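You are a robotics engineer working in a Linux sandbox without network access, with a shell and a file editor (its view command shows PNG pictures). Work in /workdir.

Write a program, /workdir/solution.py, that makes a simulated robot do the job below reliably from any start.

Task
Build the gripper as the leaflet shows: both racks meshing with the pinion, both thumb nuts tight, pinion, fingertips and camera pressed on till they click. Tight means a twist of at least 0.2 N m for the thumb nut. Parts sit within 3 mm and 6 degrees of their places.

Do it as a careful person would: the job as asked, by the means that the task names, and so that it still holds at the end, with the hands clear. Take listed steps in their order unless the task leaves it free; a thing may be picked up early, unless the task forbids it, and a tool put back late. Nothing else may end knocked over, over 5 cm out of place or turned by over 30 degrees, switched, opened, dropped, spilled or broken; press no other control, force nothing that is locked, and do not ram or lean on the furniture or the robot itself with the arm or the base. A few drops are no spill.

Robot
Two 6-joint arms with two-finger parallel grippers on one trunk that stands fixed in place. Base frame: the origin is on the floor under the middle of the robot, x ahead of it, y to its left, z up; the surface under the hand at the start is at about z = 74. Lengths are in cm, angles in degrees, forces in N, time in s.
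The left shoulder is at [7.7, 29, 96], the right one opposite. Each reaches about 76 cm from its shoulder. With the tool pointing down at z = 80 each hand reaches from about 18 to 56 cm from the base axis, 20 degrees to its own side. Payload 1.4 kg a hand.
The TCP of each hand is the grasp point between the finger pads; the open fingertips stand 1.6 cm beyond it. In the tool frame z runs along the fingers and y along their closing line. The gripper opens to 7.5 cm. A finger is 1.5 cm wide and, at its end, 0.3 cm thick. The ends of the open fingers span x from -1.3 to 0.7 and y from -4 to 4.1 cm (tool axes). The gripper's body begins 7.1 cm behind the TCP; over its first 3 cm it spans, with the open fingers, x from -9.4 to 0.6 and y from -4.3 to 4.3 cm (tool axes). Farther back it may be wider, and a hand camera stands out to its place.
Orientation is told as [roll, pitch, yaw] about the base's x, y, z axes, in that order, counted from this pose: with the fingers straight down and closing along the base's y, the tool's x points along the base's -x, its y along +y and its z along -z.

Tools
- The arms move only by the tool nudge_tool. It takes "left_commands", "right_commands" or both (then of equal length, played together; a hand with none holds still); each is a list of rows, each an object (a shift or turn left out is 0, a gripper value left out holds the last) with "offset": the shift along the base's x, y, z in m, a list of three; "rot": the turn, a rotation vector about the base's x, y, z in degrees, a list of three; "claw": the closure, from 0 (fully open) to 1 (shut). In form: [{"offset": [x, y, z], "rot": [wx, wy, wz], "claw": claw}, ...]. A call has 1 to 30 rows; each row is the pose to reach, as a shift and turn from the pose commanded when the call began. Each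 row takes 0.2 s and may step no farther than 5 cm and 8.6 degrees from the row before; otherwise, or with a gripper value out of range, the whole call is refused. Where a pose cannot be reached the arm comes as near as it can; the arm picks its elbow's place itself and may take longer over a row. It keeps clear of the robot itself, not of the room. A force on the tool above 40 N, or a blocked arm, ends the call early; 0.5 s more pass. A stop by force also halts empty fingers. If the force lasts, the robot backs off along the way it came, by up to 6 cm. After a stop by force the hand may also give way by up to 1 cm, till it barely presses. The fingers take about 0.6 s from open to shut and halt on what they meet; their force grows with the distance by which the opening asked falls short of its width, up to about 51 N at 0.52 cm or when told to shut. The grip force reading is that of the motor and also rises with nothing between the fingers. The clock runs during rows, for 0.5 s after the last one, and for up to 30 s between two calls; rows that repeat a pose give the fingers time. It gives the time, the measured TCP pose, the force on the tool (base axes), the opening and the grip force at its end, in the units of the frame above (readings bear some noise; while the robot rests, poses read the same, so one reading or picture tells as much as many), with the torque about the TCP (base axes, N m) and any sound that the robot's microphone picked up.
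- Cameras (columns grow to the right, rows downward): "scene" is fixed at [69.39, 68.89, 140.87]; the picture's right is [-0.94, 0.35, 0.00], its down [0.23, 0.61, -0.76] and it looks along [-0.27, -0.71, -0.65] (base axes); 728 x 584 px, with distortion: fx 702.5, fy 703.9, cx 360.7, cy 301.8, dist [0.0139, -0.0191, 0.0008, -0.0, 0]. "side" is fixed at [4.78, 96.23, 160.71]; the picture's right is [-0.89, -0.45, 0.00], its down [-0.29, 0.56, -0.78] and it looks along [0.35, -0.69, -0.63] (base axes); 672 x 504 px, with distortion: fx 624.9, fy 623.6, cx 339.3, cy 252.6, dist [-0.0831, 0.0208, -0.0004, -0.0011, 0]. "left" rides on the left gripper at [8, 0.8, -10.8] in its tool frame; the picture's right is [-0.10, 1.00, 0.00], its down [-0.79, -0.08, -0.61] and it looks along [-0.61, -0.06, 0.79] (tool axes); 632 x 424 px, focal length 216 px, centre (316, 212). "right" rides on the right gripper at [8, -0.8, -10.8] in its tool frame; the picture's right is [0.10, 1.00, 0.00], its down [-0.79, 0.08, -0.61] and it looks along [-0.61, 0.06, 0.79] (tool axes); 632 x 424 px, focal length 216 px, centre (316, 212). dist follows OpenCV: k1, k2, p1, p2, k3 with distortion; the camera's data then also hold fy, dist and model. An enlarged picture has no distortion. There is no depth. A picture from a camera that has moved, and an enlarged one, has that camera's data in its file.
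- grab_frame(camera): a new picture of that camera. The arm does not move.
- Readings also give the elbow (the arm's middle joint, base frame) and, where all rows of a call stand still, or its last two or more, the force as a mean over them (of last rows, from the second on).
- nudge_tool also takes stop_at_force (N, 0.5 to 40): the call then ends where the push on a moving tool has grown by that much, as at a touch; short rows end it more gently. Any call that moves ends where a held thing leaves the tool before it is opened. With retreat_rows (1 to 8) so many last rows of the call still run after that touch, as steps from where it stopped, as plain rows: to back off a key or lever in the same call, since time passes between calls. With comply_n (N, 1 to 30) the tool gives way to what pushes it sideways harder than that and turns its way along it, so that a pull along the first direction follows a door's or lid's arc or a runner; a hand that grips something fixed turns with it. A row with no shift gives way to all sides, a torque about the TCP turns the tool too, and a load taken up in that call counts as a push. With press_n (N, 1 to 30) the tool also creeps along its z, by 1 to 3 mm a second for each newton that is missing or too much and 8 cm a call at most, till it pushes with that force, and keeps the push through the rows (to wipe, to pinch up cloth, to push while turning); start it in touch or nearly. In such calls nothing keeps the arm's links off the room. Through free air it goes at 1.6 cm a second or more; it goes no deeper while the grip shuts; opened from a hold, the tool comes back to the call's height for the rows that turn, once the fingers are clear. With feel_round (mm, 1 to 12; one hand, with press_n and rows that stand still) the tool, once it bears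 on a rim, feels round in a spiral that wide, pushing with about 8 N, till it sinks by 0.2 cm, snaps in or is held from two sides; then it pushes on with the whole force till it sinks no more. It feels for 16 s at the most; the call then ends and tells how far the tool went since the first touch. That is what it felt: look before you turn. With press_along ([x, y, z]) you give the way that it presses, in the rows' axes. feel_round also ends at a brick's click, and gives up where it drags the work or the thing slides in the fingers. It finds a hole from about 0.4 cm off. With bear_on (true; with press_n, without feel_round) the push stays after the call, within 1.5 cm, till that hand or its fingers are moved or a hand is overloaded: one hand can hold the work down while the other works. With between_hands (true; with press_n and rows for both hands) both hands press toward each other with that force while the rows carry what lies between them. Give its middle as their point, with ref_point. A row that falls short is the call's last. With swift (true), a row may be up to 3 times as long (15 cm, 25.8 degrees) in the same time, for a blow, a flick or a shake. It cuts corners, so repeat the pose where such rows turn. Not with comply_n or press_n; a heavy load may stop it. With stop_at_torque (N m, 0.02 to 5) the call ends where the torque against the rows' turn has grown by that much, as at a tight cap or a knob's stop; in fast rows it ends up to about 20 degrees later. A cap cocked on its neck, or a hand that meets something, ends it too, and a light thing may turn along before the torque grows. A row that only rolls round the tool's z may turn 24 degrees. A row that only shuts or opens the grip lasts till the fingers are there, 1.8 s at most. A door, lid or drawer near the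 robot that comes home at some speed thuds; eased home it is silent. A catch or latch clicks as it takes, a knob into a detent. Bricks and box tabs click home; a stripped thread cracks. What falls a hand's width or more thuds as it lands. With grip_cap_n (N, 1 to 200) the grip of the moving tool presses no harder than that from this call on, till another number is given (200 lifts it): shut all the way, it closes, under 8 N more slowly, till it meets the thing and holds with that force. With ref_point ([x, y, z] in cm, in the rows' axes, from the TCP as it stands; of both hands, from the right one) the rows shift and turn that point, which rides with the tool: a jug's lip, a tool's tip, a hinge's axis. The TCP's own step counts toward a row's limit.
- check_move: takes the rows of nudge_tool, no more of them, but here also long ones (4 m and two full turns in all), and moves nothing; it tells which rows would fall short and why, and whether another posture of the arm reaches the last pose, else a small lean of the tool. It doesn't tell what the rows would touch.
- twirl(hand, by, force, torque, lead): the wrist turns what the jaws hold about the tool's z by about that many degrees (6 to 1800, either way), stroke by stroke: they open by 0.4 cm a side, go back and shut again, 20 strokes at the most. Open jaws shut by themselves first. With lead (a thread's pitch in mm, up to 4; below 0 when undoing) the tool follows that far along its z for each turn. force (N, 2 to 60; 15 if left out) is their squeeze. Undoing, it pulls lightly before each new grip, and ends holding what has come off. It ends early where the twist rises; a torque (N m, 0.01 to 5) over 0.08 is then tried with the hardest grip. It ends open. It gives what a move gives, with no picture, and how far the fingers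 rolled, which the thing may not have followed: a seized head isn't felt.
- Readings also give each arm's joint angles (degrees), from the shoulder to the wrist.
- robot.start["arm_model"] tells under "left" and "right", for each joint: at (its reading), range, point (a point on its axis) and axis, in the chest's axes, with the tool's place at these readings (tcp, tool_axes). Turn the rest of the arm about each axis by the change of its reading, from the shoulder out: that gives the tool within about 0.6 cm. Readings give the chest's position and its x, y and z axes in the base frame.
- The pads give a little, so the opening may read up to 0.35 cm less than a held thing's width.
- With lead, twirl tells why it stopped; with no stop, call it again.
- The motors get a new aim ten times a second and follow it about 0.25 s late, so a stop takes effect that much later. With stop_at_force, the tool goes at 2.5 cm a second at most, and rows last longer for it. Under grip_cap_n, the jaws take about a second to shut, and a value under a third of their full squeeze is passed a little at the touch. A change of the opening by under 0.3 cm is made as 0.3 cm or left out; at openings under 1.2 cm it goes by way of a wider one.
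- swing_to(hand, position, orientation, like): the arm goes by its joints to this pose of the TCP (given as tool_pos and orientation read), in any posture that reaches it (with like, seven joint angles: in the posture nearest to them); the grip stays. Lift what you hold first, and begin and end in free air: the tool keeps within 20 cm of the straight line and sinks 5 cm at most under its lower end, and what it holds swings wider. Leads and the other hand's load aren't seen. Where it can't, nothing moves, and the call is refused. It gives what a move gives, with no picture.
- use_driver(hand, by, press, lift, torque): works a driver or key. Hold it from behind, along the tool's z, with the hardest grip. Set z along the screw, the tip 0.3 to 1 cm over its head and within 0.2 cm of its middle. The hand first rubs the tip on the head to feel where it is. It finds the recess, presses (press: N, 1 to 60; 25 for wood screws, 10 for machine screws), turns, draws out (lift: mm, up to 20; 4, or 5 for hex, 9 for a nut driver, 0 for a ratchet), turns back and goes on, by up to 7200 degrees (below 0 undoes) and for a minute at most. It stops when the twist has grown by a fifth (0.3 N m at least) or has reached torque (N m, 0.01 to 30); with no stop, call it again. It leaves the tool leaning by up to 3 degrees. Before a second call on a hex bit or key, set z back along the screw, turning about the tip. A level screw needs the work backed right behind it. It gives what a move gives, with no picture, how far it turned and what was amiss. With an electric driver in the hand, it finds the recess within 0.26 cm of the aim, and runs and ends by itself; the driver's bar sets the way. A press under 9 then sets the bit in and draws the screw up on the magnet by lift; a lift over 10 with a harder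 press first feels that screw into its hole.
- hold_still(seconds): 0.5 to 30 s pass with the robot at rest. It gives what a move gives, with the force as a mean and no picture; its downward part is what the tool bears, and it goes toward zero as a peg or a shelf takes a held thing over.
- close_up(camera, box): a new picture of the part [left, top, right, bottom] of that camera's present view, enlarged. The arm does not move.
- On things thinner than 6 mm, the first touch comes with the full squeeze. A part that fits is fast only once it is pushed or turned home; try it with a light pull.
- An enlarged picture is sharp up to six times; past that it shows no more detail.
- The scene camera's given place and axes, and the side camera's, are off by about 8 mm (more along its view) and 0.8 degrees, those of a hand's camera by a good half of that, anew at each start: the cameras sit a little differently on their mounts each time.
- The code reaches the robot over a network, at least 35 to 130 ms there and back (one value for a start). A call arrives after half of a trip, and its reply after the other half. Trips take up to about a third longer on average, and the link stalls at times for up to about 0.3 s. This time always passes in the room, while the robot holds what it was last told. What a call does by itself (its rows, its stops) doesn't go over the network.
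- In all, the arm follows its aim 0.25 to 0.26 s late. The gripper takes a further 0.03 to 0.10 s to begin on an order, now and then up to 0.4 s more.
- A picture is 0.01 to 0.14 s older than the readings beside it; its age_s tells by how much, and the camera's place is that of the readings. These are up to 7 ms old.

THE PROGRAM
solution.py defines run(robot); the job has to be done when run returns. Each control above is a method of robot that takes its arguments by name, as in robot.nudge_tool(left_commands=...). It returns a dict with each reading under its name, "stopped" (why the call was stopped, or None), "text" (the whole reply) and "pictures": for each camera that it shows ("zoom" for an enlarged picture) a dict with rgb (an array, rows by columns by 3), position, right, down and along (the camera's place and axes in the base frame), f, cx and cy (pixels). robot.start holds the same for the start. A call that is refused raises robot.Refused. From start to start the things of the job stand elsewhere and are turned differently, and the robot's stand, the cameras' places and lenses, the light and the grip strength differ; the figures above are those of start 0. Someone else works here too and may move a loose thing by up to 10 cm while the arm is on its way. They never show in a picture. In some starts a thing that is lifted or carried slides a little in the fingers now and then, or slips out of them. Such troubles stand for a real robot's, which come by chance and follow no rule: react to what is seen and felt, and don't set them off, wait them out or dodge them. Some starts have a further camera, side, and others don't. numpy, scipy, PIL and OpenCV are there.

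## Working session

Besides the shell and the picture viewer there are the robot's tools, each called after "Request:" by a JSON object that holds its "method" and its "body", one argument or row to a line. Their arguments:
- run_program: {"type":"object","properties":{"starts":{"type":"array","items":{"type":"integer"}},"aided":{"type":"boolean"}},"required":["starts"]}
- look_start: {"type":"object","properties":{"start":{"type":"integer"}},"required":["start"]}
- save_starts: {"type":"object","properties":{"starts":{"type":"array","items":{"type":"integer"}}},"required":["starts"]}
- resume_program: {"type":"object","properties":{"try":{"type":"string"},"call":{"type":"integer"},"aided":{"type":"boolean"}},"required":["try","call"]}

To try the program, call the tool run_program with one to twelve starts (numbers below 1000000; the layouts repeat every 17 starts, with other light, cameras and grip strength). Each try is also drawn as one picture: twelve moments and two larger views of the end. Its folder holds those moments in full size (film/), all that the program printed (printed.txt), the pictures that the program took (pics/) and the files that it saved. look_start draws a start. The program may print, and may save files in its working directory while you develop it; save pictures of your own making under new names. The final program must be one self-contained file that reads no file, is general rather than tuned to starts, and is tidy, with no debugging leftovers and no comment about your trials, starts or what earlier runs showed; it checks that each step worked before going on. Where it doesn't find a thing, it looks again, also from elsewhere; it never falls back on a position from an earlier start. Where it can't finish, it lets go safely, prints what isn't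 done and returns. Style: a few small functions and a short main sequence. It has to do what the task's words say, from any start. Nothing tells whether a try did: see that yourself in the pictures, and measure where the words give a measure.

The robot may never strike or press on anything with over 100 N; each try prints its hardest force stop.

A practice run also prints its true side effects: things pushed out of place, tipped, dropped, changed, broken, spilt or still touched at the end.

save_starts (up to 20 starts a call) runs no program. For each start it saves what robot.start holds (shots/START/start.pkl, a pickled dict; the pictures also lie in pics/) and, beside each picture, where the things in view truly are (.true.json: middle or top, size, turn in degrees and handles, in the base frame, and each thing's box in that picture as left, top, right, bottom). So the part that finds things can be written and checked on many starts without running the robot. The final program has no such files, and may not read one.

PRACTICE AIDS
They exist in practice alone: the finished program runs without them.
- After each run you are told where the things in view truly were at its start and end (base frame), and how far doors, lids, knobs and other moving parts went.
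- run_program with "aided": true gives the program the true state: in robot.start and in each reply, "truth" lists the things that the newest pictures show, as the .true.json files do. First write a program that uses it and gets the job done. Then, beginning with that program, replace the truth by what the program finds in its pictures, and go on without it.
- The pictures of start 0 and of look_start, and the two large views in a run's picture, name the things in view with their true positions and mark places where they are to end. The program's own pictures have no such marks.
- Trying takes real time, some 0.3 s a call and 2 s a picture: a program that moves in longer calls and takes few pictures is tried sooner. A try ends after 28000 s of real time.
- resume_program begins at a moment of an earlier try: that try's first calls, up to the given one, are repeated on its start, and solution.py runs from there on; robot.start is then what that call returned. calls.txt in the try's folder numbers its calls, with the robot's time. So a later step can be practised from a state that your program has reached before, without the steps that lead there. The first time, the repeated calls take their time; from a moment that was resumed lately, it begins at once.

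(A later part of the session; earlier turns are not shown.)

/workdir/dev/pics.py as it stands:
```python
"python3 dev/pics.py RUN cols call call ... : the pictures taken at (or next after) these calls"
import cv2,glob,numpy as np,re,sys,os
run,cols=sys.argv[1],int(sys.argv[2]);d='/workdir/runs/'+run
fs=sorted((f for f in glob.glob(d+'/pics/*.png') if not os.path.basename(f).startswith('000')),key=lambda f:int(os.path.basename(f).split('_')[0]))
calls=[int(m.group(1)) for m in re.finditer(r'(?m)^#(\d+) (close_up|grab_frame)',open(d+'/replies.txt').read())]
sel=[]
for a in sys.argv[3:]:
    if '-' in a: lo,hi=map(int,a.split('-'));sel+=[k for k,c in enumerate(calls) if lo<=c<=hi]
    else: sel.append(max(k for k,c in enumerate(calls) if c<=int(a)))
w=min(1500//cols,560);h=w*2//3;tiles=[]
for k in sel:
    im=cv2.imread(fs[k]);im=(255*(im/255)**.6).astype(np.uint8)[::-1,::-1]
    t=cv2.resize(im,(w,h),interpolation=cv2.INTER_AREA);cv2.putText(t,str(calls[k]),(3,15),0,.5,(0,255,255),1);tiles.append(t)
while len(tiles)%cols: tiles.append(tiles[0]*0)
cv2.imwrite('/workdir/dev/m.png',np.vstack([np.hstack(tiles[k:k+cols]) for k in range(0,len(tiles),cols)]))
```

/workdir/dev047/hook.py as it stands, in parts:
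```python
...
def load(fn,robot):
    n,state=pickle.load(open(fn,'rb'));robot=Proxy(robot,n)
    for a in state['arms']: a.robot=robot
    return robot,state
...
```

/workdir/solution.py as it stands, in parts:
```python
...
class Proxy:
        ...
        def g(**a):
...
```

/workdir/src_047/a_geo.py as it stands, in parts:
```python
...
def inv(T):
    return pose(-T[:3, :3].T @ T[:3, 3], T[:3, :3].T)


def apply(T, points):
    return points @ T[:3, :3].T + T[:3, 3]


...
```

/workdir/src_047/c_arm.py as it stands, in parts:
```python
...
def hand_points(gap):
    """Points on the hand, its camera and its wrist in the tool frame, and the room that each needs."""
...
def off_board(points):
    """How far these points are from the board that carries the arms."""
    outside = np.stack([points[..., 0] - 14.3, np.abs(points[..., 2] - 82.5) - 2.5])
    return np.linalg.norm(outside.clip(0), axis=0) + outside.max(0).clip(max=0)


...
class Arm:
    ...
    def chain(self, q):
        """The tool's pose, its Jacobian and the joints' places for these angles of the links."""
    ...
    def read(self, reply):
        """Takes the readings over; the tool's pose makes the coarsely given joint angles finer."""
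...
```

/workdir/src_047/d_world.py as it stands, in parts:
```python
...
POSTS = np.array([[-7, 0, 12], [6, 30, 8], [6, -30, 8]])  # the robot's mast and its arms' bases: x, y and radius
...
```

```bash
cd /workdir && cat src/c_arm.py; sed -n 150,175p src/d_world.py
```

```text
# ---------------------------------------------------------------- the arms

JOINTS = [0, 1, 3, 4, 5, 6]
DOWN = spin(180, Y)
FRICTION = np.array([0.3, 1.2, 0.7, 0.6, 0.72, 0.65]) * DEG
LEAST_STEP = np.array([0.25, 0.65, 0.35, 0.45, 0.22, 0.3]) * DEG
KICK, KICK_YIELD = np.array([0.5, 2.8, 1.2, 1.05, 0.7, 0.7]) * DEG, np.array([0.35, 0.5, 0.35, 0.4, 0.33, 0.33])
STIFFNESS = np.array([80, 80, 80, 40, 10, 10]) * 100.0
LOWEST = np.array([-90, -90, 25, -90, 15, -180]) * DEG
OPEN = 7.5


def tool_pose(at, yaw=0, lean=0):
    """Fingers down at this point; the hand then leans toward its camera's side by `lean` degrees."""
    return pose(at) @ spin(yaw) @ spin(-lean, Y) @ DOWN


@cache
def hand_points(gap):
    """Points on the hand, its camera and its wrist in the tool frame, and the room that each needs."""
    points = []
    for z in (1.55, 1.0, 0.4, -0.3, -1.2, -2.2, -3.2, -4.3, -5.6, -7.1):
        back = np.interp(z, (-5.6, -4.3, -1.2, 1.55), (-9.4, -4.33, -2.57, -0.6))
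        thick = np.interp(z, (-5.6, -4.3, -1.2, 1.55), (2.6, 2.0, 0.76, 0.28))
        for x, k in product(np.linspace(back, 0.66, int((0.66 - back) / (0.75 - 0.1 * z)) + 2), (1, -1)):
            points += [(x, k * (gap / 2 + t), z) for t in (0, thick)]
    points += product(np.linspace(-9.4, 0.6, 8), np.linspace(-4.6, 4.6, 7), (-7.1, -10))
    points += [(-4.4 + x, y, z) for z in range(-9, -25, -2) for x, y in ring(3.1 if z > -16 else 4.8, 12)]
    down, along = np.array([-0.79, 0, -0.61]), np.array([-0.61, 0, 0.79])
    points += [[8, y, -10.8] + a * down + b * along for y, a, b in product((-2, -0.7, 0.7, 2), (-1.2, 0, 1.2), (0, -2.3))]
    points += [(x, 0, -12) for x in range(1, 8)]
    points = np.array(points)
    return points, np.clip(0.07 * (1.55 - points[:, 2]), 0, 0.6)


def off_board(points):
    """How far these points are from the board that carries the arms."""
    outside = np.stack([points[..., 0] - 14.3, np.abs(points[..., 2] - 82.5) - 2.5])
    return np.linalg.norm(outside.clip(0), axis=0) + outside.max(0).clip(max=0)


def kept_off(T, gap):
    """The tool pose, shifted as little as keeps the robot from stopping the hand at its own board."""
    for _ in range(4):
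        points = apply(T, hand_points(gap)[0])
        nearest = points[off_board(points).argmin()]
        if off_board(nearest) > 2.35:
            break
        T = pose((2.4 - off_board(nearest)) * unit(off_board(nearest + 0.01 * np.eye(3)) - off_board(nearest))) @ T
    return T


class Arm:
    """One arm with its hand and camera. Joint angles are the motors' readings; poses are true ones."""

    def __init__(self, robot, side):
        self.robot, self.side = robot, side
        model, chest = robot.start["arm_model"][side], np.round(robot.start["chest position"], 1)
        self.home, self.limits = np.radians(model["at"])[JOINTS], np.radians(model["range"])[JOINTS]
        self.pivots, self.axes = np.array(model["point"])[JOINTS] + chest, unit(np.array(model["axis"])[JOINTS])
        self.home_tool = pose(model["tcp"] + chest, Rotation.from_matrix(np.array(model["tool_axes"]).T).as_matrix())
        self.bias, self.sounds, self.held, self.adrift = np.zeros(6), "", None, False
        self.read(robot.start)
        self.lens = Picture(robot.start["pictures"][side])
        self.mount = inv(self.chain(self.q)[0]) @ self.lens.camera
        self.aim, self.opening = self.chain(self.q)[0], OPEN

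    def chain(self, q):
        """The tool's pose, its Jacobian and the joints' places for these angles of the links."""
        T, axes, pivots = np.eye(4), [], []
        for axis, pivot, angle in zip(self.axes, self.pivots, q - self.home):
            axes.append(T[:3, :3] @ axis)
            pivots.append(apply(T, pivot))
            R = cv2.Rodrigues(axis * angle)[0]
            T = T @ pose(pivot - R @ pivot, R)
        T = T @ self.home_tool
        return T, np.c_[np.cross(axes, T[:3, 3] - pivots), axes].T, np.array(pivots)

    def tool(self, q=None):
        return self.chain((self.q if q is None else q) + self.bias)[0]

    def jacobian(self, q=None):
        return self.chain((self.q if q is None else q) + self.bias)[1]

    def angles(self, T):
        """Joint angles for a stack of tool poses, in closed form; nan where the arm is too short."""
        (a0, n, _, _, a4, a5), (p0, p1, p2, p3, p4, p5) = self.axes, self.pivots
        wrist0 = p4 + a4 * ((p5 - p4) @ a4)
        R = T[..., :3, :3] @ self.home_tool[:3, :3].T
        wrist = R @ (wrist0 - self.home_tool[:3, 3]) + T[..., :3, 3]
        d0 = angle_about(a0, wrist0 - p0, wrist - p0)
        roll_axis = turned(a0, -d0, R @ a5)
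        yaw_axis = unit(np.cross(n, roll_axis)) * np.sign(np.cross(n, a5) @ a4)
        pitch = angle_about(n, a4, yaw_axis)
        d4 = angle_about(a4, a5, turned(n, -pitch, roll_axis))
        d5 = -angle_about(a5, a4, (turned(a0, d0, yaw_axis)[..., None, :] @ R)[..., 0, :])
        reach = p0 + turned(a0, -d0, wrist - p0) - turned(n, pitch, wrist0 - p3) - p1
        upper, fore = p2 - p1, p3 - p2
        cosine = ((reach ** 2).sum(-1) - upper @ upper - fore @ fore) / 2 / np.sqrt((upper @ upper) * (fore @ fore))
        d2 = np.arccos(np.where(np.abs(cosine) < 1, cosine, np.nan)) - angle_about(n, upper, fore)
        d1 = angle_about(n, upper + turned(n, d2, fore), reach)
        q = self.home + np.stack([d0, d1, d2, pitch - d1 - d2, d4, d5], -1) - self.bias
        return (q + np.pi) % (2 * np.pi) - np.pi

    def room(self, q):
        """The least angle that the joints have left before their ends, in degrees."""
        low = np.maximum(self.limits[:, 0], LOWEST)
        return np.nan_to_num(np.minimum(q - low, self.limits[:, 1] - q).min(-1) / DEG, nan=-99)

    def solve(self, T):
        q = self.angles(T)
        if self.room(q) < -3:
            raise Trouble(f"the {self.side} arm cannot reach")
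        F, J, _ = self.chain(q + self.bias)
        return (q + np.linalg.solve(J, error(F, T))).clip(*(self.limits + [0.3 * DEG, -0.3 * DEG]).T)

    def lifted(self, q, height):
        """A posture near q with the tool at least this high, as far as the arm's length allows."""
        goal, weights = self.tool(q), np.array([1, 1, 3, 6, 6, 6])
        if goal[2, 3] > height - 0.1:
            return q
        goal[2, 3] = height
        for _ in range(6):
            T, J, _ = self.chain(q + self.bias)
            q = q + np.linalg.lstsq(np.vstack([J * weights[:, None], 6 * np.eye(6)]),
                                    np.r_[error(T, goal) * weights, np.zeros(6)], rcond=None)[0]
            q = q.clip(np.maximum(self.limits[:, 0] + DEG, LOWEST), self.limits[:, 1] - DEG)
        return q

    def above(self, T, height):
        """The pose this high over T, or as near to that as the arm's length allows."""
        return self.tool(self.lifted(self.solve(T), T[2, 3] + height))

    def lookout(self, T, point):
        """How far outward the tool has to go from T for its camera to see the point past the robot's board."""
        ray = (T @ self.mount)[:3, 3] - point
        share = np.clip((85 - point[2]) / max(ray[2], 1), 0.1, 1)
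        return max(17.8 - point[0] - share * ray[0], 0) / share

    def read(self, reply):
        """Takes the readings over; the tool's pose makes the coarsely given joint angles finer."""
        q = np.radians(reply[self.side + "_joint angles"])[JOINTS]
        turn = Rotation.from_euler("xyz", reply[self.side + "_orientation"], degrees=True).as_matrix()
        self.reading = pose(reply[self.side + "_tool_pos"], turn) @ DOWN
        F, J, _ = self.chain(q)
        weights = np.array([0.1, 0.1, 0.1, 1, 1, 1])
        self.q = q + np.linalg.lstsq(np.vstack([J * weights[:, None], np.eye(6)]),
                                     np.r_[error(F, self.reading) * weights, np.zeros(6)], rcond=None)[0]
        self.gap, self.reply = reply[self.side + "_finger_gap"], reply
        self.sounds += str(reply.get("heard", ""))

    def rows(self, path, pace=1.0):
        """The motors' aims along a path of joint angles, with as many in between as the step limits ask."""
        aims, last = [], self.aim
        for q in path:
            step = error(last, kept_off(self.chain(q)[0], max(self.gap, self.opening)))
            n = int(max(np.linalg.norm(step[:3]) / 4.5, np.linalg.norm(step[3:]) / (8 * DEG)) / pace) + 1
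            aims += [pose(last[:3, 3] + step[:3] * k / n, pose(turn=step[3:] * k / n)[:3, :3] @ last[:3, :3])
                     for k in range(1, n + 1)]
            last = aims[-1]
        return aims

    def commands(self, aims):
        steps = [error(self.aim, aim) for aim in aims]
        return {self.side + "_commands": [dict(offset=(s[:3] / 100).tolist(), rot=(s[3:] / DEG).tolist(),
                                               claw=float(np.clip(1 - self.opening / OPEN, 0, 1))) for s in steps]}

    def play(self, path, pace=1.0, **options):
        aims = self.rows(path, pace)
        for k in range(0, len(aims), 30):
            reply = self.robot.nudge_tool(**self.commands(aims[k:k + 30]), **options)
            self.aim = aims[k:k + 30][-1]
            self.read(reply)
            if reply["stopped"] or "out of reach" in reply["text"]:
                self.anchor()
                raise Trouble(f"the {self.side} arm was stopped: {reply['stopped'] or 'out of reach'}")

    def rest(self):
        """Takes the strain off the joints."""
        self.play([self.q])

    def swing(self, aim, q):
        """Lets the robot find its own way to this aim of the motors, in a posture like q."""
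        angles = Rotation.from_matrix((aim @ DOWN)[:3, :3]).as_euler("xyz", degrees=True)
        try:
            self.read(self.robot.swing_to(hand=self.side, position=aim[:3, 3].tolist(), orientation=angles.tolist(),
                                          like=np.insert(q / DEG, 2, 0).tolist()))
            self.aim, self.adrift = aim, False
        except self.robot.Refused:
            self.aim, self.adrift = self.reading, True

    def anchor(self):
        """Makes the motors' aim known again, in free air."""
        self.swing(kept_off(self.reading, self.gap), self.q)

    def open_to(self, gap, **options):
        self.opening = min(gap, OPEN)
        self.play([self.q] * 2, **options)

    def follow(self, path, pace=1.0, **options):
        """Goes along a path of joint angles, leading each joint by the lag that its friction causes."""
        path = np.array([self.q, *path])
        moves = np.diff(path, axis=0)
        total = np.abs(moves).sum(0)
        lead = FRICTION * np.clip(moves / (np.abs(moves).max(0) * 0.15 + 1e-9), -1, 1) * np.clip(total / (0.3 * DEG), 0, 1)
        self.play([path[0] + lead[0], *(path[1:] + lead), path[-1] + lead[-1], path[-1]], pace, **options)

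    def round_about(self, start, point, degrees, step, sink=0.0):
        """The joints' path that turns the hand from pose `start` about the upright line through a point."""
        return [self.solve(pose(point - sink * s * Z) @ spin(degrees * s) @ pose(-point) @ start)
                for s in np.linspace(0, 1, int(abs(degrees) / step) + 2)]

    def line(self, T, step=1.5):
        """Moves the tool straight to T."""
        start = self.tool()
        way = error(start, T)
        n = int(max(np.linalg.norm(way[:3]) / step, np.linalg.norm(way[3:]) / (6 * DEG))) + 1
        self.follow([self.solve(pose(start[:3, 3] + way[:3] * k / n, pose(turn=way[3:] * k / n)[:3, :3] @ start[:3, :3]))
                     for k in range(1, n + 1)])

    def rise(self, height):
        """Lifts the tool straight up, as far as the arm's length allows."""
        self.follow([self.lifted(self.q, self.tool()[2, 3] + up) for up in np.linspace(0, height, int(height / 1.2) + 2)[1:]])

    def settle(self, T, tolerance=(0.15, 0.15, 0.12)):
        """Works off what friction has left of the way to T, with the outer joints alone as it gets less."""
        for tries in range(5):
            miss = error(self.tool(), T)
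            if np.all(np.abs(miss[:3]) < tolerance) and np.linalg.norm(miss[3:]) < 1.5 * DEG:
                return
            weights = np.array([1, 1, 1, 8, 8, 8])
            J, free = self.jacobian() * weights[:, None], np.ones(6, bool)
            while free.any():
                step = np.zeros(6)
                step[free] = np.linalg.lstsq(J[:, free], miss * weights, rcond=None)[0]
                share = np.where(free, np.abs(step) / LEAST_STEP, 9)
                if share.min() > 0.75:
                    break
                free[share.argmin()] = False
            step = np.sign(step) * np.maximum(np.abs(step), LEAST_STEP) * free
            self.play([self.q + step + np.sign(step) * FRICTION] * 3 + [self.q + step])

    def pulse(self, step):
        """Turns joints by less than their friction lets them follow, with one short kick."""
        kick = np.sign(step) * (KICK + np.abs(step) / KICK_YIELD)
        self.play([self.q + np.where(np.abs(step) > 0.03 * DEG, kick, 0), self.q + step])

    def miss(self, part, target, lever):
        """The joints' step that brings the held part to the target, by the shoulder (joint 1) and the wrist.

        Also gives how far beside it and how tilted the part would end by the shoulder's share alone;
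        its turn about the upright counts with this lever.
        """
        at = self.tool() @ part
        J = self.jacobian()
        J[:3] += np.cross(J[3:].T, at[:3, 3] - self.tool()[:3, 3]).T
        rows, joints = ([0, 1, 2, 5], [1, 3, 4, 5]) if lever else ([0, 1, 2], [1, 3, 4])
        step, way = np.zeros(6), error(at, target)
        if not lever:
            way[3:] = np.cross(at[:3, 2], target[:3, 2])
        step[joints] = np.linalg.solve(J[np.ix_(rows, joints)], way[rows])
        way -= J[:, 1] * step[1]
        return step, max(np.hypot(*way[:2]), abs(way[5]) * lever), np.hypot(*way[3:5])

    def trim(self, part, target, lever):
        """Sets the wrist so that the shoulder alone will bring the held part to the target."""
        for tries in range(10):
            step, beside, _ = self.miss(part, target, lever)
            if beside < 0.03 + 0.004 * tries:
                break
            step[1] = 0
            self.pulse(step.clip(-0.8 * DEG, 0.8 * DEG))
        return tries

    def dip(self, depth):
        """Lowers the tool (or raises it) with the shoulder alone, so that the other joints stay stuck."""
        start, step = self.q, np.eye(6)[1] * -depth / self.jacobian()[2, 1]
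        for lead in np.outer((1.15, 1.55, 1.95, 2.35), np.sign(step) * FRICTION):
            self.play([self.q + lead + step * s for s in (0, 0.4, 0.7, 1, 1)] + [self.q + step])
            log("lift", depth, lead[1] / DEG, (self.q - start)[1] / step[1]) if depth < 0 else None  # dev
            if depth > 0 or (self.q - start)[1] / step[1] > 0.45:
                return

    def load(self, q, point, force, moving=(0, 1, 0.5, 0, 0, 0)):
        """By how much the motors have to lead the joints to put this force on a point, if these joints are to move."""
        T, J, _ = self.chain(q + self.bias)
        lead = (J[:3].T + np.cross(J[3:].T, point - T[:3, 3])) @ force / STIFFNESS
        return lead + FRICTION * np.clip(3 * lead / FRICTION, -1, 1) * moving

    def press(self, point, force, shove):
        """Shoves a point of the hand sideways with one force, and then presses it down with the other."""
        aside, down = self.load(self.q, point, shove, (0, 0, 0, 1, 1, 0)), self.load(self.q, point, -force * Z)
        with suppress(Trouble):
            self.play([self.q + aside * s for s in (0.4, 0.7, 1, 1) if shove.any()]
                      + [self.q + aside + down * s for s in (0.2, 0.4, 0.6, 0.8, 1, 1, 1)])
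        log("press", force, shove.round(1), self.reply[self.side + "_wrist_force"], self.sounds)
        self.rest()

    def look(self, points=None, margin=0.5):
        """A picture of the hand camera: the whole view, or enlarged round these points."""
        self.lens.camera = self.tool() @ self.mount
        if points is None:
            data = self.robot.grab_frame(camera=self.side)["pictures"][self.side]
        else:
            uv, size = self.lens.pixels(points), self.lens.size
            depth = max(apply(inv(self.lens.camera), points)[:, 2].mean(), 5)
            half = size / 2 * np.clip(((np.ptp(uv, axis=0) + 2 * margin * self.lens.f / depth) / size).max(), 1 / 6, 0.99)
            middle = ((uv.min(0) + uv.max(0)) / 2).clip(half, size - half)
            box = np.r_[middle - half, middle + half].round().astype(int).tolist()
            data = self.robot.close_up(camera=self.side, box=box)["pictures"]["zoom"]
        picture = Picture(data, self.lens.camera)
        picture.blockers = [(jaws_shape(self.gap), self.tool(), 0.04)]
        return picture

    def find_mount(self):
        """Finds from its view of the open fingers how the camera sits on the hand."""
        picture = self.look(apply(self.tool(), np.array([[0, -5.5, 1.5], [0, 5.5, 1.5], [0, -5.5, -3.5], [0, 5.5, -3.5]])), 1)
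        picture.blockers, jaws = [], [(jaws_shape(self.gap), np.eye(4))]
        T = picture.slide(jaws, self.tool(), 1.3)[0]
        T, score = fit([picture], jaws, T, [0.5] * 3 + [0.007] * 3, 16, prior=self.tool())
        if score > 0.5:
            self.mount = inv(T) @ picture.camera
        return score > 0.5
            if arm is not worker and np.linalg.norm(arm.tool()[:3, 3] - away[:3, 3]) > 8:
                try:
                    self.travel(arm, away)
                except Trouble:
                    if arm.tool()[2, 3] < TABLE + 18 or arm.held:
                        raise
                    arm.swing(arm.chain(arm.solve(away))[0], arm.solve(away))
```

```bash
cd /workdir && python3 - <<'E'
import re
t=open('runs/047_start98/replies.txt').read()
for b in re.split(r'(?m)^#(?=\d+ )',t)[1:]:
    n=int(b.split()[0])
    if 917<=n<=936 or 890<=n<=899:
        L=b.split('\n');g=lambda k:next((l.split(': ',1)[1] for l in L if l.startswith(k)),'')
        print(L[0][:40],g('left_tool_pos'),g('left_orientation'),g('left_wrist_force'),g('left_finger_gap'),g('left_joint'),' | '.join(l[:250] for l in L[1:] if l and not re.match(r'(left_|right_|chest|t:)',l))[:300])
E
python3 dev/pics.py 047_start98 3 880-930
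```

```text
890 nudge_tool {} rows=10 [29.27, 24.09, 88.03] [-2.2, -13.5, -71.9] [0.0, -0.1, 0.0] 3.15 [14.3, -2.5, 0.0, 129.1, 48.0, 77.5, -57.3] left joints allow a turn about the tool's z of: [60.0, -190.0]
891 close_up {'camera': 'left', 'box': [      5.97 times; it has an f, cx and cy of its own
892 nudge_tool {} rows=11 [30.73, 18.74, 78.74] [-5.5, -47.4, -80.7] [0.0, -0.4, -1.1] 4.26 [4.4, 16.8, 0.0, 142.3, 14.1, 42.7, -75.8] left joints allow a turn about the tool's z of: [40.0, -210.0]
893 close_up {'camera': 'left', 'box': [      5.58 times; it has an f, cx and cy of its own
894 nudge_tool {} rows=7 [30.99, 18.58, 76.24] [-5.6, -47.9, -80.6] [0.2, 0.2, -1.2] 4.26 [4.4, 23.3, 0.0, 142.6, 7.1, 42.2, -75.5] left joints allow a turn about the tool's z of: [40.0, -210.0]
895 close_up {'camera': 'left', 'box': [      5.96 times; it has an f, cx and cy of its own
896 nudge_tool {} rows=6 [30.89, 18.54, 75.2] [-6.6, -48.0, -79.3] [-0.5, 0.3, 1.1] 4.26 [4.4, 25.9, 0.0, 142.8, 4.3, 42.0, -74.8] left joints allow a turn about the tool's z of: [40.0, -210.0]
897 nudge_tool {} rows=4 [31.42, 18.47, 75.26] [-4.7, -48.4, -80.7] [-0.7, -0.5, 0.0] 4.26 [4.5, 25.9, 0.0, 142.8, 2.8, 42.0, -74.5] left joints allow a turn about the tool's z of: [40.0, -210.0]
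898 nudge_tool {} rows=4 [31.38, 18.4, 75.27] [-4.6, -48.4, -80.9] [0.4, -0.1, -0.4] 4.26 [4.6, 25.9, 0.0, 142.9, 2.8, 42.0, -74.6] left joints allow a turn about the tool's z of: [40.0, -210.0]
899 nudge_tool {} rows=2 [31.39, 18.45, 75.27] [-4.7, -48.4, -80.7] [0.1, -0.8, -0.1] 0.0 [4.5, 25.9, 0.0, 142.9, 2.8, 42.0, -74.6] left joints allow a turn about the tool's z of: [40.0, -210.0]
917 nudge_tool {} rows=30 [34.9, 24.48, 81.6] [11.7, -37.9, 27.6] [0.1, 0.7, 3.5] 4.29 [25.0, 11.4, 0.0, 136.4, 17.4, 126.9, 51.7] left joints allow a turn about the tool's z of: [180.0, -60.0]
918 nudge_tool {} rows=10 [31.72, 16.01, 79.45] [1.4, -49.5, 24.1] [2.7, -1.0, -2.1] 4.29 [47.3, 14.5, 0.0, 145.5, 1.2, 136.8, 63.8] left joints allow a turn about the tool's z of: [0.0, -50.0]
919 close_up {'camera': 'left', 'box': [      5.10 times; it has an f, cx and cy of its own
920 nudge_tool {} rows=7 [31.12, 16.0, 76.29] [2.6, -49.3, 23.0] [-0.7, -0.7, -0.9] 4.29 [48.4, 22.3, 0.0, 146.7, -6.1, 137.1, 65.0] left joints allow a turn about the tool's z of: [0.0, -50.0]
921 close_up {'camera': 'left', 'box': [      5.96 times; it has an f, cx and cy of its own
922 nudge_tool {} rows=6 [30.8, 16.35, 75.4] [3.9, -50.0, 20.6] [-3.7, -0.4, 6.8] 4.29 [48.7, 24.4, 0.0, 148.4, -10.6, 137.7, 63.2] left joints allow a turn about the tool's z of: [20.0, -50.0]
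923 nudge_tool {} rows=4 [30.83, 16.38, 75.39] [4.0, -50.1, 20.6] [-5.6, -0.2, 6.6] 4.26 [48.7, 24.5, 0.0, 148.3, -10.5, 137.8, 63.3] left joints allow a turn about the tool's z of: [20.0, -50.0]
924 nudge_tool {} rows=4 [30.82, 16.36, 75.4] [4.2, -50.2, 20.5] [-5.4, 3.0, 8.0] 4.26 [48.8, 24.5, 0.0, 148.3, -10.5, 137.9, 63.3] left joints allow a turn about the tool's z of: [20.0, -50.0]
925 nudge_tool {} rows=4 [30.84, 16.37, 75.41] [4.6, -50.2, 19.8] [-3.9, 2.3, 6.9] 4.26 [48.8, 24.5, 0.0, 148.3, -10.7, 137.9, 62.7] left joints allow a turn about the tool's z of: [20.0, -50.0]
926 nudge_tool {} rows=4 [30.84, 16.37, 75.41] [4.6, -50.2, 19.8] [-4.5, 0.0, 6.5] 4.26 [48.8, 24.6, 0.0, 148.3, -10.7, 138.0, 62.8] left joints allow a turn about the tool's z of: [20.0, -50.0]
927 nudge_tool {} rows=4 [30.84, 16.37, 75.41] [4.6, -50.3, 19.8] [-3.4, 2.5, 6.0] 4.26 [48.8, 24.6, 0.0, 148.3, -10.7, 138.0, 62.8] left joints allow a turn about the tool's z of: [20.0, -50.0]
928 nudge_tool {} rows=2 [30.91, 16.27, 75.47] [4.2, -50.5, 19.9] [0.4, -2.9, 1.1] 2.36 [48.9, 24.5, 0.0, 148.5, -11.3, 138.1, 62.6] left joints allow a turn about the tool's z of: [20.0, -50.0]
929 nudge_tool {} rows=6 [31.36, 16.47, 76.59] [4.0, -51.1, 19.6] [0.4, -3.1, -4.7] 2.36 [48.1, 21.6, 0.0, 149.0, -10.8, 138.1, 60.4] left hand out of reach, approached as far as the arm can: row 3 (row 3: the arm would meet the robot's body; short by 1.1 cm and 0.0 degrees) | left joints allow a turn about the tool's z of: [0.0, -50.0]
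930 swing_to {'hand': 'left', 'position' [31.31, 16.48, 76.58] [4.3, -51.0, 19.2] [-0.3, 0.8, -0.4] 2.36 [48.1, 21.6, 0.0, 149.0, -10.6, 138.1, 60.3] 
931 nudge_tool {} rows=1 [31.29, 16.47, 76.57] [4.3, -51.0, 19.2] [-0.3, 0.0, -0.8] 2.36 [48.2, 21.6, 0.0, 149.0, -10.6, 138.1, 60.3] left joints allow a turn about the tool's z of: [10.0, -50.0]
932 nudge_tool {} rows=8 [31.6, 17.55, 78.24] [3.0, -54.4, 23.1] [-1.4, -0.6, -0.2] 2.36 [47.9, 17.9, 0.0, 150.1, -8.3, 141.7, 62.6] left joints allow a turn about the tool's z of: [0.0, -50.0] | stops so far: 1, the hardest at 47 N | stopped in row 6 (left hand): the force on the tool passed its limit at 47 N (the readings are from after the stop) (hand on the robot's body); the commanded pose is now the measured one
933 swing_to {'hand': 'left', 'position' [31.6, 17.48, 78.22] [2.9, -54.4, 23.0] [0.1, -1.0, -1.8] 2.36 [47.9, 17.9, 0.0, 150.1, -8.7, 141.6, 62.3] stops so far: 1, the hardest at 47 N
934 nudge_tool {} rows=1 [31.61, 17.5, 78.22] [2.9, -54.4, 23.0] [-0.3, -1.1, 0.0] 2.36 [47.9, 17.9, 0.0, 150.1, -8.6, 141.6, 62.4] left joints allow a turn about the tool's z of: [0.0, -50.0] | stops so far: 1, the hardest at 47 N
935 nudge_tool {} rows=8 [31.46, 18.2, 78.9] [-0.3, -56.7, 28.0] [-2.2, -1.1, 1.7] 2.36 [48.3, 16.2, 0.0, 151.8, -8.5, 144.1, 65.5] left joints allow a turn about the tool's z of: [0.0, -50.0] | stops so far: 2, the hardest at 47 N | stopped in row 5 (left hand): the force on the tool passed its limit at 46 N (the readings are from after the stop) (hand on the robot's body); the commanded pose is now the measured one
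936 swing_to {'hand': 'left', 'position' [31.46, 18.18, 78.9] [-0.5, -56.8, 28.1] [-0.6, -0.5, -0.3] 2.36 [48.3, 16.2, 0.0, 151.8, -8.6, 144.2, 65.5] stops so far: 2, the hardest at 47 N
```

View /workdir/runs/047_start98/film.png

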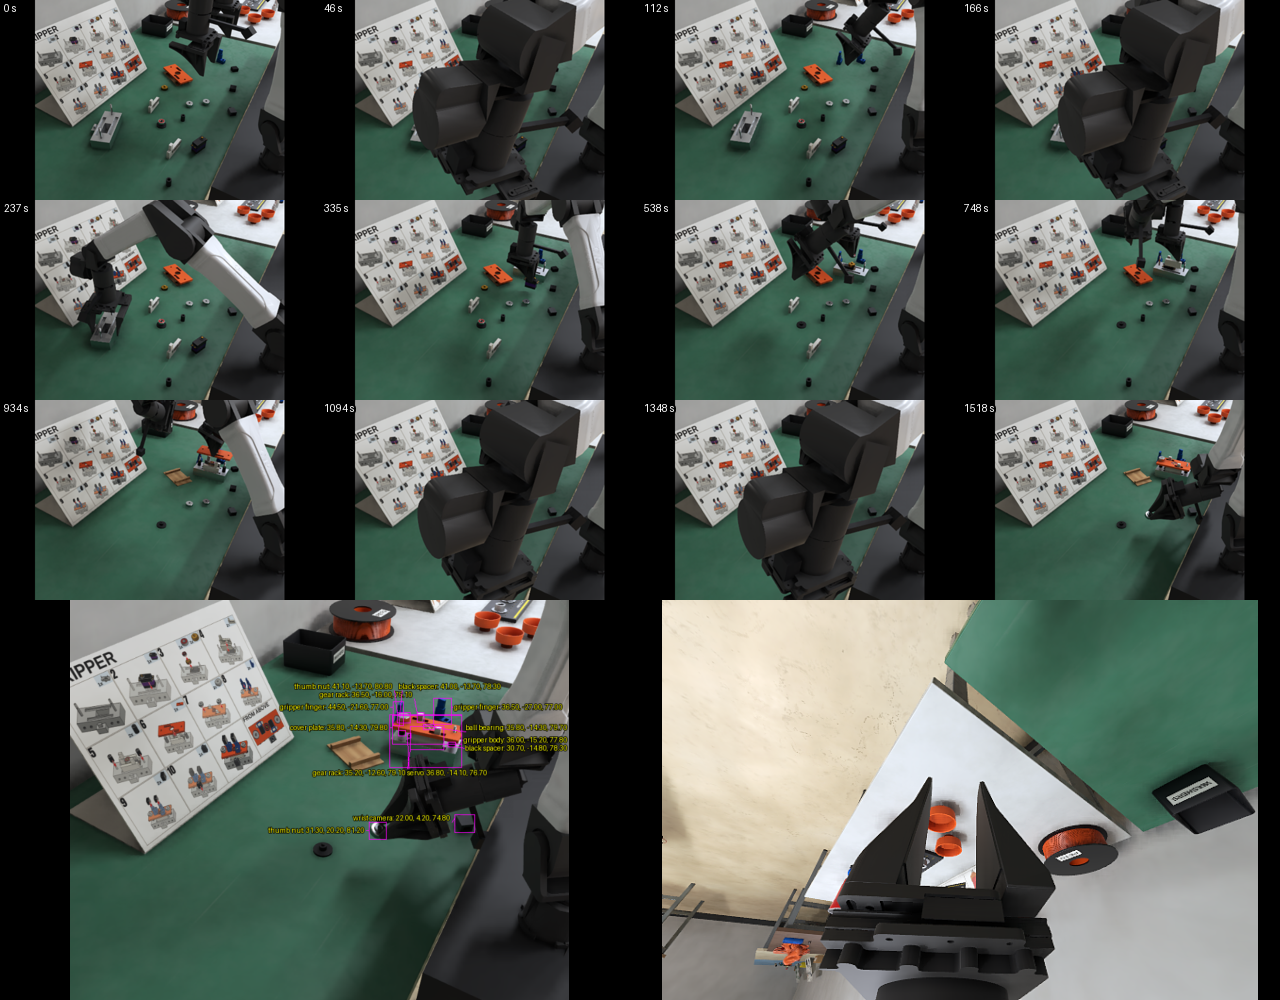

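```bash
cd /workdir && sed -n 72,176p src/f_plan.py; sed -n 199,260p src/f_plan.py
```

```text
def strain(arm, tools, lift, slant=0.15, margin=0):
    """How awkward these tool poses are for the arm, if it also has to rise from them; inf if out of reach."""
    cost = np.full(tools.shape[:-2], np.inf)
    lean = np.arccos(-tools[..., 2, 2].clip(-1, 1)) / DEG
    usable = (np.abs(tools[..., 2, 1]) < slant) & (lean < 62)
    low, high = arm.angles(tools[usable]), arm.angles(raised(tools[usable], lift))
    room = np.minimum(arm.room(low), arm.room(high))
    stretch = np.nan_to_num(50 - np.minimum(low[:, 2], high[:, 2]) / DEG).clip(0)
    fold = np.nan_to_num(-20 - low[:, 3] / DEG).clip(0)
    near = (room > 3) & (tools[usable][:, 0, 3] < 38)
    points = hand_points(4)[0][::4] @ tools[usable][near][:, :3, :3].swapaxes(1, 2) + tools[usable][near][:, None, :3, 3]
    room[near] = np.minimum(room[near], 3 * (off_board(points).min(1) - margin) - 1)
    cost[usable] = np.where(room > 3, np.square([lean[usable] / 30, (16 - room).clip(0) / 10, stretch / 10, fold / 8]).sum(0), np.inf)
    return cost


def stroke_strain(arms, nuts, margin=0):
    """How awkward a stroke on a nut at these poses is, for each arm and each heading that it may start at."""
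    tools = np.array([nuts @ tool_pose(NUT_GRIP * Z, yaw) for yaw in HEADINGS])
    cost = np.array([strain(arm, tools, 4, margin=margin) for arm in arms])
    return np.max([np.roll(cost, k, 1) for k in range(STROKE // HEADINGS.step + 1)], 0)


def fits(table, arm, thing, T, grasp, width, spare):
    """Whether the hand, opened wider than the part by `spare`, can come down round the part at pose T."""
    points, room = hand_points(min(width + spare, OPEN))
    if thing.shape.distance(apply(grasp, np.vstack([points, hand_points(width + 0.2)[0]]))).min() < 0:
        return False
    return all(table.clearance(apply(raised(T @ grasp, up), points), room, table.things(thing)) > 0
               and leeway(arm, arm.angles(raised(T @ grasp, 1.6 * up)), points) > -0.6 * up for up in (0, 1.5, 3))


def stands_free(table, thing, T, margin):
    """Whether the part keeps this far from all other things at pose T."""
    points = apply(T, thing.shape.cloud())
    return all(other.shape.distance(apply(inv(other.T), points)).min() > margin for other in table.things(thing))


def hindrance(table, arm, thing, T, grasp, width, seated):
    """The extra cost of this grasp at pose T: inf where the hand has no room, some where its camera sees badly."""
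    if not fits(table, arm, thing, T, grasp, width, 0.7 if seated else 1.6):
        return np.inf
    if not seated or thing.name == "body":
        return arm.lookout(T @ grasp, apply(T, thing.shape.middle))
    mouth = raised(T, ENTRY[thing.name])
    arm.lens.camera = mouth @ grasp @ arm.mount
    in_sight = next(arm.lens.group_edges(table.assembly(), table.body, [(thing.shape, mouth, 0.08)], 2))
    ray = np.linspace(apply(mouth, thing.shape.middle), arm.lens.camera[:3, 3], 30)[3:]
    hidden = thing.name == "camera" and table.clearance(ray, np.zeros(len(ray)), table.things(thing)) < 0.7
    return 16 * hidden + 8 * (len(in_sight) < 130)


def grasp_costs(table, poses, holds):
    """How awkward each hold is on a part at each of these poses, for one arm and then the other."""
    tools, points = poses[:, None] @ holds, hand_points(3)[0]
    clear = (tools[..., 2, :3] @ points[ConvexHull(points).vertices].T).min(-1) + tools[..., 2, 3] > TABLE + 0.05
    costs = {arm: np.where(clear, strain(arm, tools, 5), np.inf) for arm in table.arms}
    for arm, T in table.shunned:
        costs[arm] += 6 * np.exp(-(((tools - T) ** 2).sum(-2) @ [3, 3, 3, 0.1]))
    return np.hstack(list(costs.values()))


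def plan(table, thing, seat, freely=False):
    """The first move on the part's best way to its seat, which may lead by places on the table.

    Gives the arm, the part's pose (of those that look alike), the grasp, its width, where the part
    goes, and whether that is the seat. `freely` also allows grasps off the middle and rests on any side.
    """
    name, (holds, widths, extra), arms = thing.name, grasps(thing.name, freely), table.arms
    between = [side for side in sides(name)[1:] if (freely or thing.T[2, 2] - 0.1 < side[2, 2]) and side[2, 2] < 0.45]
    postures = [spin(yaw) for yaw in range(0, 360 // TURNS.get(name, 1), 30)]
    postures += [spin(yaw) @ side for side in between for yaw in range(0, 360, 30)]
    spots = free_spots(table, thing, 5 if freely or len(between) > 2 else 11)
    places = [thing.T, *free_places(table, thing, spots, postures), seat]
    poses = np.array(places)[:, None] @ twins(name)
    cost = np.array([grasp_costs(table, alike, holds) for alike in poses]) + np.tile(extra, 2)
    cost[-1] *= 5
    checked = set()
    while True:
        best, rest = cost.min(1), np.r_[np.full(len(places) - 1, np.inf), 0]
        for _ in range(4):
            onward = (best + rest[:, None])[1:]
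            total = best + onward.min(0) + 4
            rest[:-1] = total.min(1)[:-1]
        if rest[0] == np.inf and not freely:
            return plan(table, thing, seat, True)
        if rest[0] == np.inf:
            raise Trouble(f"there is no way to bring the {name} to its seat")
        stops, here = [], 0
        while here != len(places) - 1:
            g = total[here].argmin()
            there = onward[:, g].argmin() + 1
            stops += [(k, cost[k, :, g].argmin(), g) for k in (here, there)]
            here = there
        if checked.issuperset(stops):
            (_, twin, g), (there, last_twin, _) = stops[:2]
            plan.info = rest[0], len(stops) // 2, len(checked)  # dev
            return (arms[g // len(holds)], poses[0, twin], holds[g % len(holds)], widths[g % len(holds)],
                    poses[there, last_twin], len(stops) == 2)
        for k, twin, g in set(stops) - checked:
            a, h = divmod(g, len(holds))
            cost[k, twin, g] += hindrance(table, arms[a], thing, poses[k, twin], holds[h], widths[h], k == len(places) - 1)
        checked.update(stops)


def can_take(table, thing):
    holds, widths, _ = grasps(thing.name, True)
    poses = thing.T @ twins(thing.name)[:12]
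    cost = np.array([strain(arm, poses[:, None] @ holds, 5) for arm in table.arms])
    return any(fits(table, table.arms[a], thing, poses[twin], holds[g], widths[g], 1.9)
               for a, twin, g in np.argwhere(cost < np.inf)[np.argsort(cost[cost < np.inf])[:120]])


def leaves_room(table, T):
    """Whether each part can still be taken when the gripper grows at pose T, or has crept toward that part."""
    trial = Table(table.arms)
    for name, _, _ in STEPS:
        for thing in table.loose:
            way = (thing.middle - T[:3, 3]) * [1, 1, 0]
            trial.body = pose(2 * unit(way)) @ T
            if thing.name == name and np.linalg.norm(way) < 28 and not can_take(trial, thing) and can_take(Table(table.arms), thing):
                return False
        trial.body = T
        trial.built.append((name, inv(T) @ trial.seat()))
    return True


def work_places(table, body):
    """Poses for the body that make the work easy, the best first; its present one counts as somewhat better."""
    poses = np.array([body.T] + [pose([x, y, TABLE]) @ spin(yaw)
                                 for x, y, yaw in product(np.arange(33, 47, 2.5), np.arange(-35, 41, 2.5), range(0, 360, 20))])
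    cost = np.max([awkwardness(table.arms, pose(dx * X) @ poses) for dx in (-3.5, 1)], 0)
    cost[1:] += 1.5 + np.linalg.norm(poses[1:, :2, 3] - [37, 0], axis=1) / 40
    cramped = np.full((1, 3), np.inf)
    for k in np.argsort(cost)[:np.isfinite(cost).sum()]:
        free = k == 0 or table.mat[table.cell(apply(poses[k], body.shape.vertices))].all() and stands_free(table, body, poses[k], 2.5)
        if free and cdist(cramped, [poses[k, :3, 3]]).min() > 2.5:
            if leaves_room(table, poses[k]):
                yield poses[k]
            else:
                cramped = np.vstack([cramped, poses[k, :3, 3]])


# ---------------------------------------------------------------- the leaflet's steps

# Each part, the earlier one that it goes on (0 is the body), and its seat in that one's frame.
PITCH_RADIUS = 1.2
RACK, STUD, BACK = pose([0.41, -1.875, 2.7]), pose([5.2, 0, 3.2]), spin(180)
STEPS = [("servo", 0, pose([0, 0, 0.5])), ("pinion", 1, pose([0, 0, 3.9])), ("bearing", 2, pose([0, 0, 1.0])),
         ("rack", 0, RACK), ("rack", 0, BACK @ RACK), ("spacer", 0, STUD), ("spacer", 0, BACK @ STUD),
         ("cover", 0, pose([0, 0, 5.5])), ("nut", 0, raised(STUD, 3.58)), ("nut", 0, BACK @ raised(STUD, 3.58)),
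         ("finger", 4, pose([1.79, 0, 3.45])), ("finger", 5, pose([1.79, 0, 3.45])),
         ("tip", 11, pose([0, 1.875, 4.0])), ("tip", 12, pose([0, 1.875, 4.0])), ("camera", 0, pose([0, -3.94, 1.72]))]
# How far above its seat a part meets what guides it, and the parts that click home.
ENTRY = dict(servo=2.65, pinion=0.42, bearing=0.8, rack=0.82, spacer=4.3, cover=2.0, nut=0.72, finger=1.35, tip=2.0, camera=1.1)
CLICKS = ("pinion", "tip", "camera")
# How far outside of its seat a part comes down, to pass the pinion or the cover.
DETOUR = dict(rack=0.6, camera=2.0)
# How far above its seat a part is caught by its chamfer or its teeth, so that a sideways shove centres it.
CAUGHT = dict(pinion=0.36, rack=0.62, camera=1.0)
```

```bash
cd /workdir/dev047 && cat > t98.py <<'E'
from hook import *
import re
n,tb,_=pickle.load(open(glob.glob('/workdir/runs/047_start98/10begin*')[0],'rb'))
a=tb.arms[0];print(np.degrees(a.limits).T,np.degrees(a.bias))
P,room=M.hand_points(2.4)
for q in ([48.7,24.4,148.4,-10.6,137.7,63.2],[48.1,21.6,149,-10.8,138.1,60.4],[47.9,17.9,150.1,-8.3,141.7,62.6],[48.3,16.2,151.8,-8.5,144.1,65.5]):
    q=np.radians(q)
    for b in (0,a.bias):
        T,J,piv=a.chain(q+b);W=M.apply(T,P);k=M.off_board(W).argmin()
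        print(T[:3,3],'board %.1f'%M.off_board(W).min(),P[k],W[k],'posts',(M.cdist(W[:,:2],M.POSTS[:,:2])-M.POSTS[:,2]).min(0),'room %.1f'%a.room(q))
    print(piv.round(1).tolist());print(M.apply(M.inv(T),piv).round(1).tolist())
E
python3 t98.py; grep -h "robot's body\|would meet" ../runs/04[3-7]_*/replies.txt | sed 's/[0-9.]\+/N/g' | sort | uniq -c | sort -rn | head; grep -l "would meet" ../runs/04[3-7]_*/replies.txt
```

```text
[[-148.  -88.    2.  -88.    2. -118.]
 [ 173.  118.  175.   88.  178.  118.]] [ 0.79  0.51 -0.57 -2.12 -0.45 -1.46]
[30.81 16.39 75.42] board 2.8 [  8.46   2.   -13.35] [15.7  11.86 77.58] posts [11.32 10.59 29.27] room 26.6
[31.18 15.27 75.45] board 3.0 [  8.46   2.   -13.35] [15.91 11.27 77.52] posts [11.17 10.93 28.81] room 26.6
[[6.0, 30.0, 91.9], [7.3, 28.5, 96.0], [14.5, 20.0, 119.9], [20.4, 13.1, 96.4], [24.5, 8.4, 90.8], [24.5, 12.3, 87.2]]
[[-0.8, 23.4, -23.9], [-4.4, 21.6, -26.1], [-25.3, 11.7, -38.8], [-9.2, 2.6, -21.7], [-6.3, -3.5, -16.6], [-4.4, -0.0, -13.1]]
[31.32 16.49 76.57] board 2.4 [  8.46   2.   -13.35] [16.09 12.22 78.45] posts [11.55 10.47 29.5 ] room 26.0
[31.7  15.38 76.64] board 2.6 [  8.46   2.   -13.35] [16.32 11.63 78.4 ] posts [11.4  10.81 29.05] room 26.0
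[[6.0, 30.0, 91.9], [7.3, 28.5, 96.0], [13.9, 21.0, 120.5], [20.4, 13.5, 97.3], [24.6, 8.6, 91.9], [24.8, 12.4, 88.2]]
[[0.3, 23.2, -23.9], [-3.4, 21.4, -25.9], [-24.9, 12.8, -38.6], [-9.1, 2.8, -21.6], [-6.4, -3.4, -16.6], [-4.4, -0.0, -13.1]]
[31.57 17.55 78.23] board 2.3 [  8.46   2.   -13.35] [16.48 12.54 79.17] posts [11.45 10.04 29.7 ] room 24.9
[31.96 16.45 78.3 ] board 2.6 [  8.46   2.   -13.35] [16.71 11.93 79.15] posts [11.31 10.39 29.24] room 24.9
[[6.0, 30.0, 91.9], [7.3, 28.5, 96.0], [12.8, 22.2, 121.1], [20.1, 14.0, 98.3], [24.4, 9.1, 93.0], [24.6, 13.0, 89.5]]
[[-0.3, 23.0, -22.6], [-4.0, 21.2, -24.5], [-25.9, 13.6, -37.0], [-9.4, 2.8, -21.3], [-6.3, -3.5, -16.6], [-4.4, -0.0, -13.1]]
[31.43 18.17 78.9 ] board 2.4 [  8.46   2.   -13.35] [16.51 12.62 79.16] posts [11.1   9.41 29.85] room 23.2
[31.81 17.08 78.98] board 2.6 [  8.46   2.   -13.35] [16.72 11.99 79.16] posts [10.94  9.77 29.39] room 23.2
[[6.0, 30.0, 91.9], [7.3, 28.5, 96.0], [12.3, 22.7, 121.3], [19.5, 14.4, 98.6], [23.7, 9.5, 93.3], [24.0, 13.5, 89.8]]
[[-1.6, 22.6, -22.1], [-5.3, 20.6, -23.8], [-27.4, 12.7, -35.9], [-9.8, 2.6, -21.0], [-6.1, -3.6, -16.6], [-4.4, -0.0, -13.1]]
      8 stopped in row N (left hand): the force on the tool passed its limit at N N (the readings are from after the stop) (hand on the robot's body); the commanded pose is now the measured one
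      2 right hand out of reach, approached as far as the arm can: row N (row N: the arm would meet the robot's body; short by N cm and N degrees)
      1 left hand out of reach, approached as far as the arm can: row N (row N: the arm would meet the robot's body; short by N cm and N degrees)
../runs/043_start60/replies.txt
../runs/047_start94/replies.txt
../runs/047_start98/replies.txt
```

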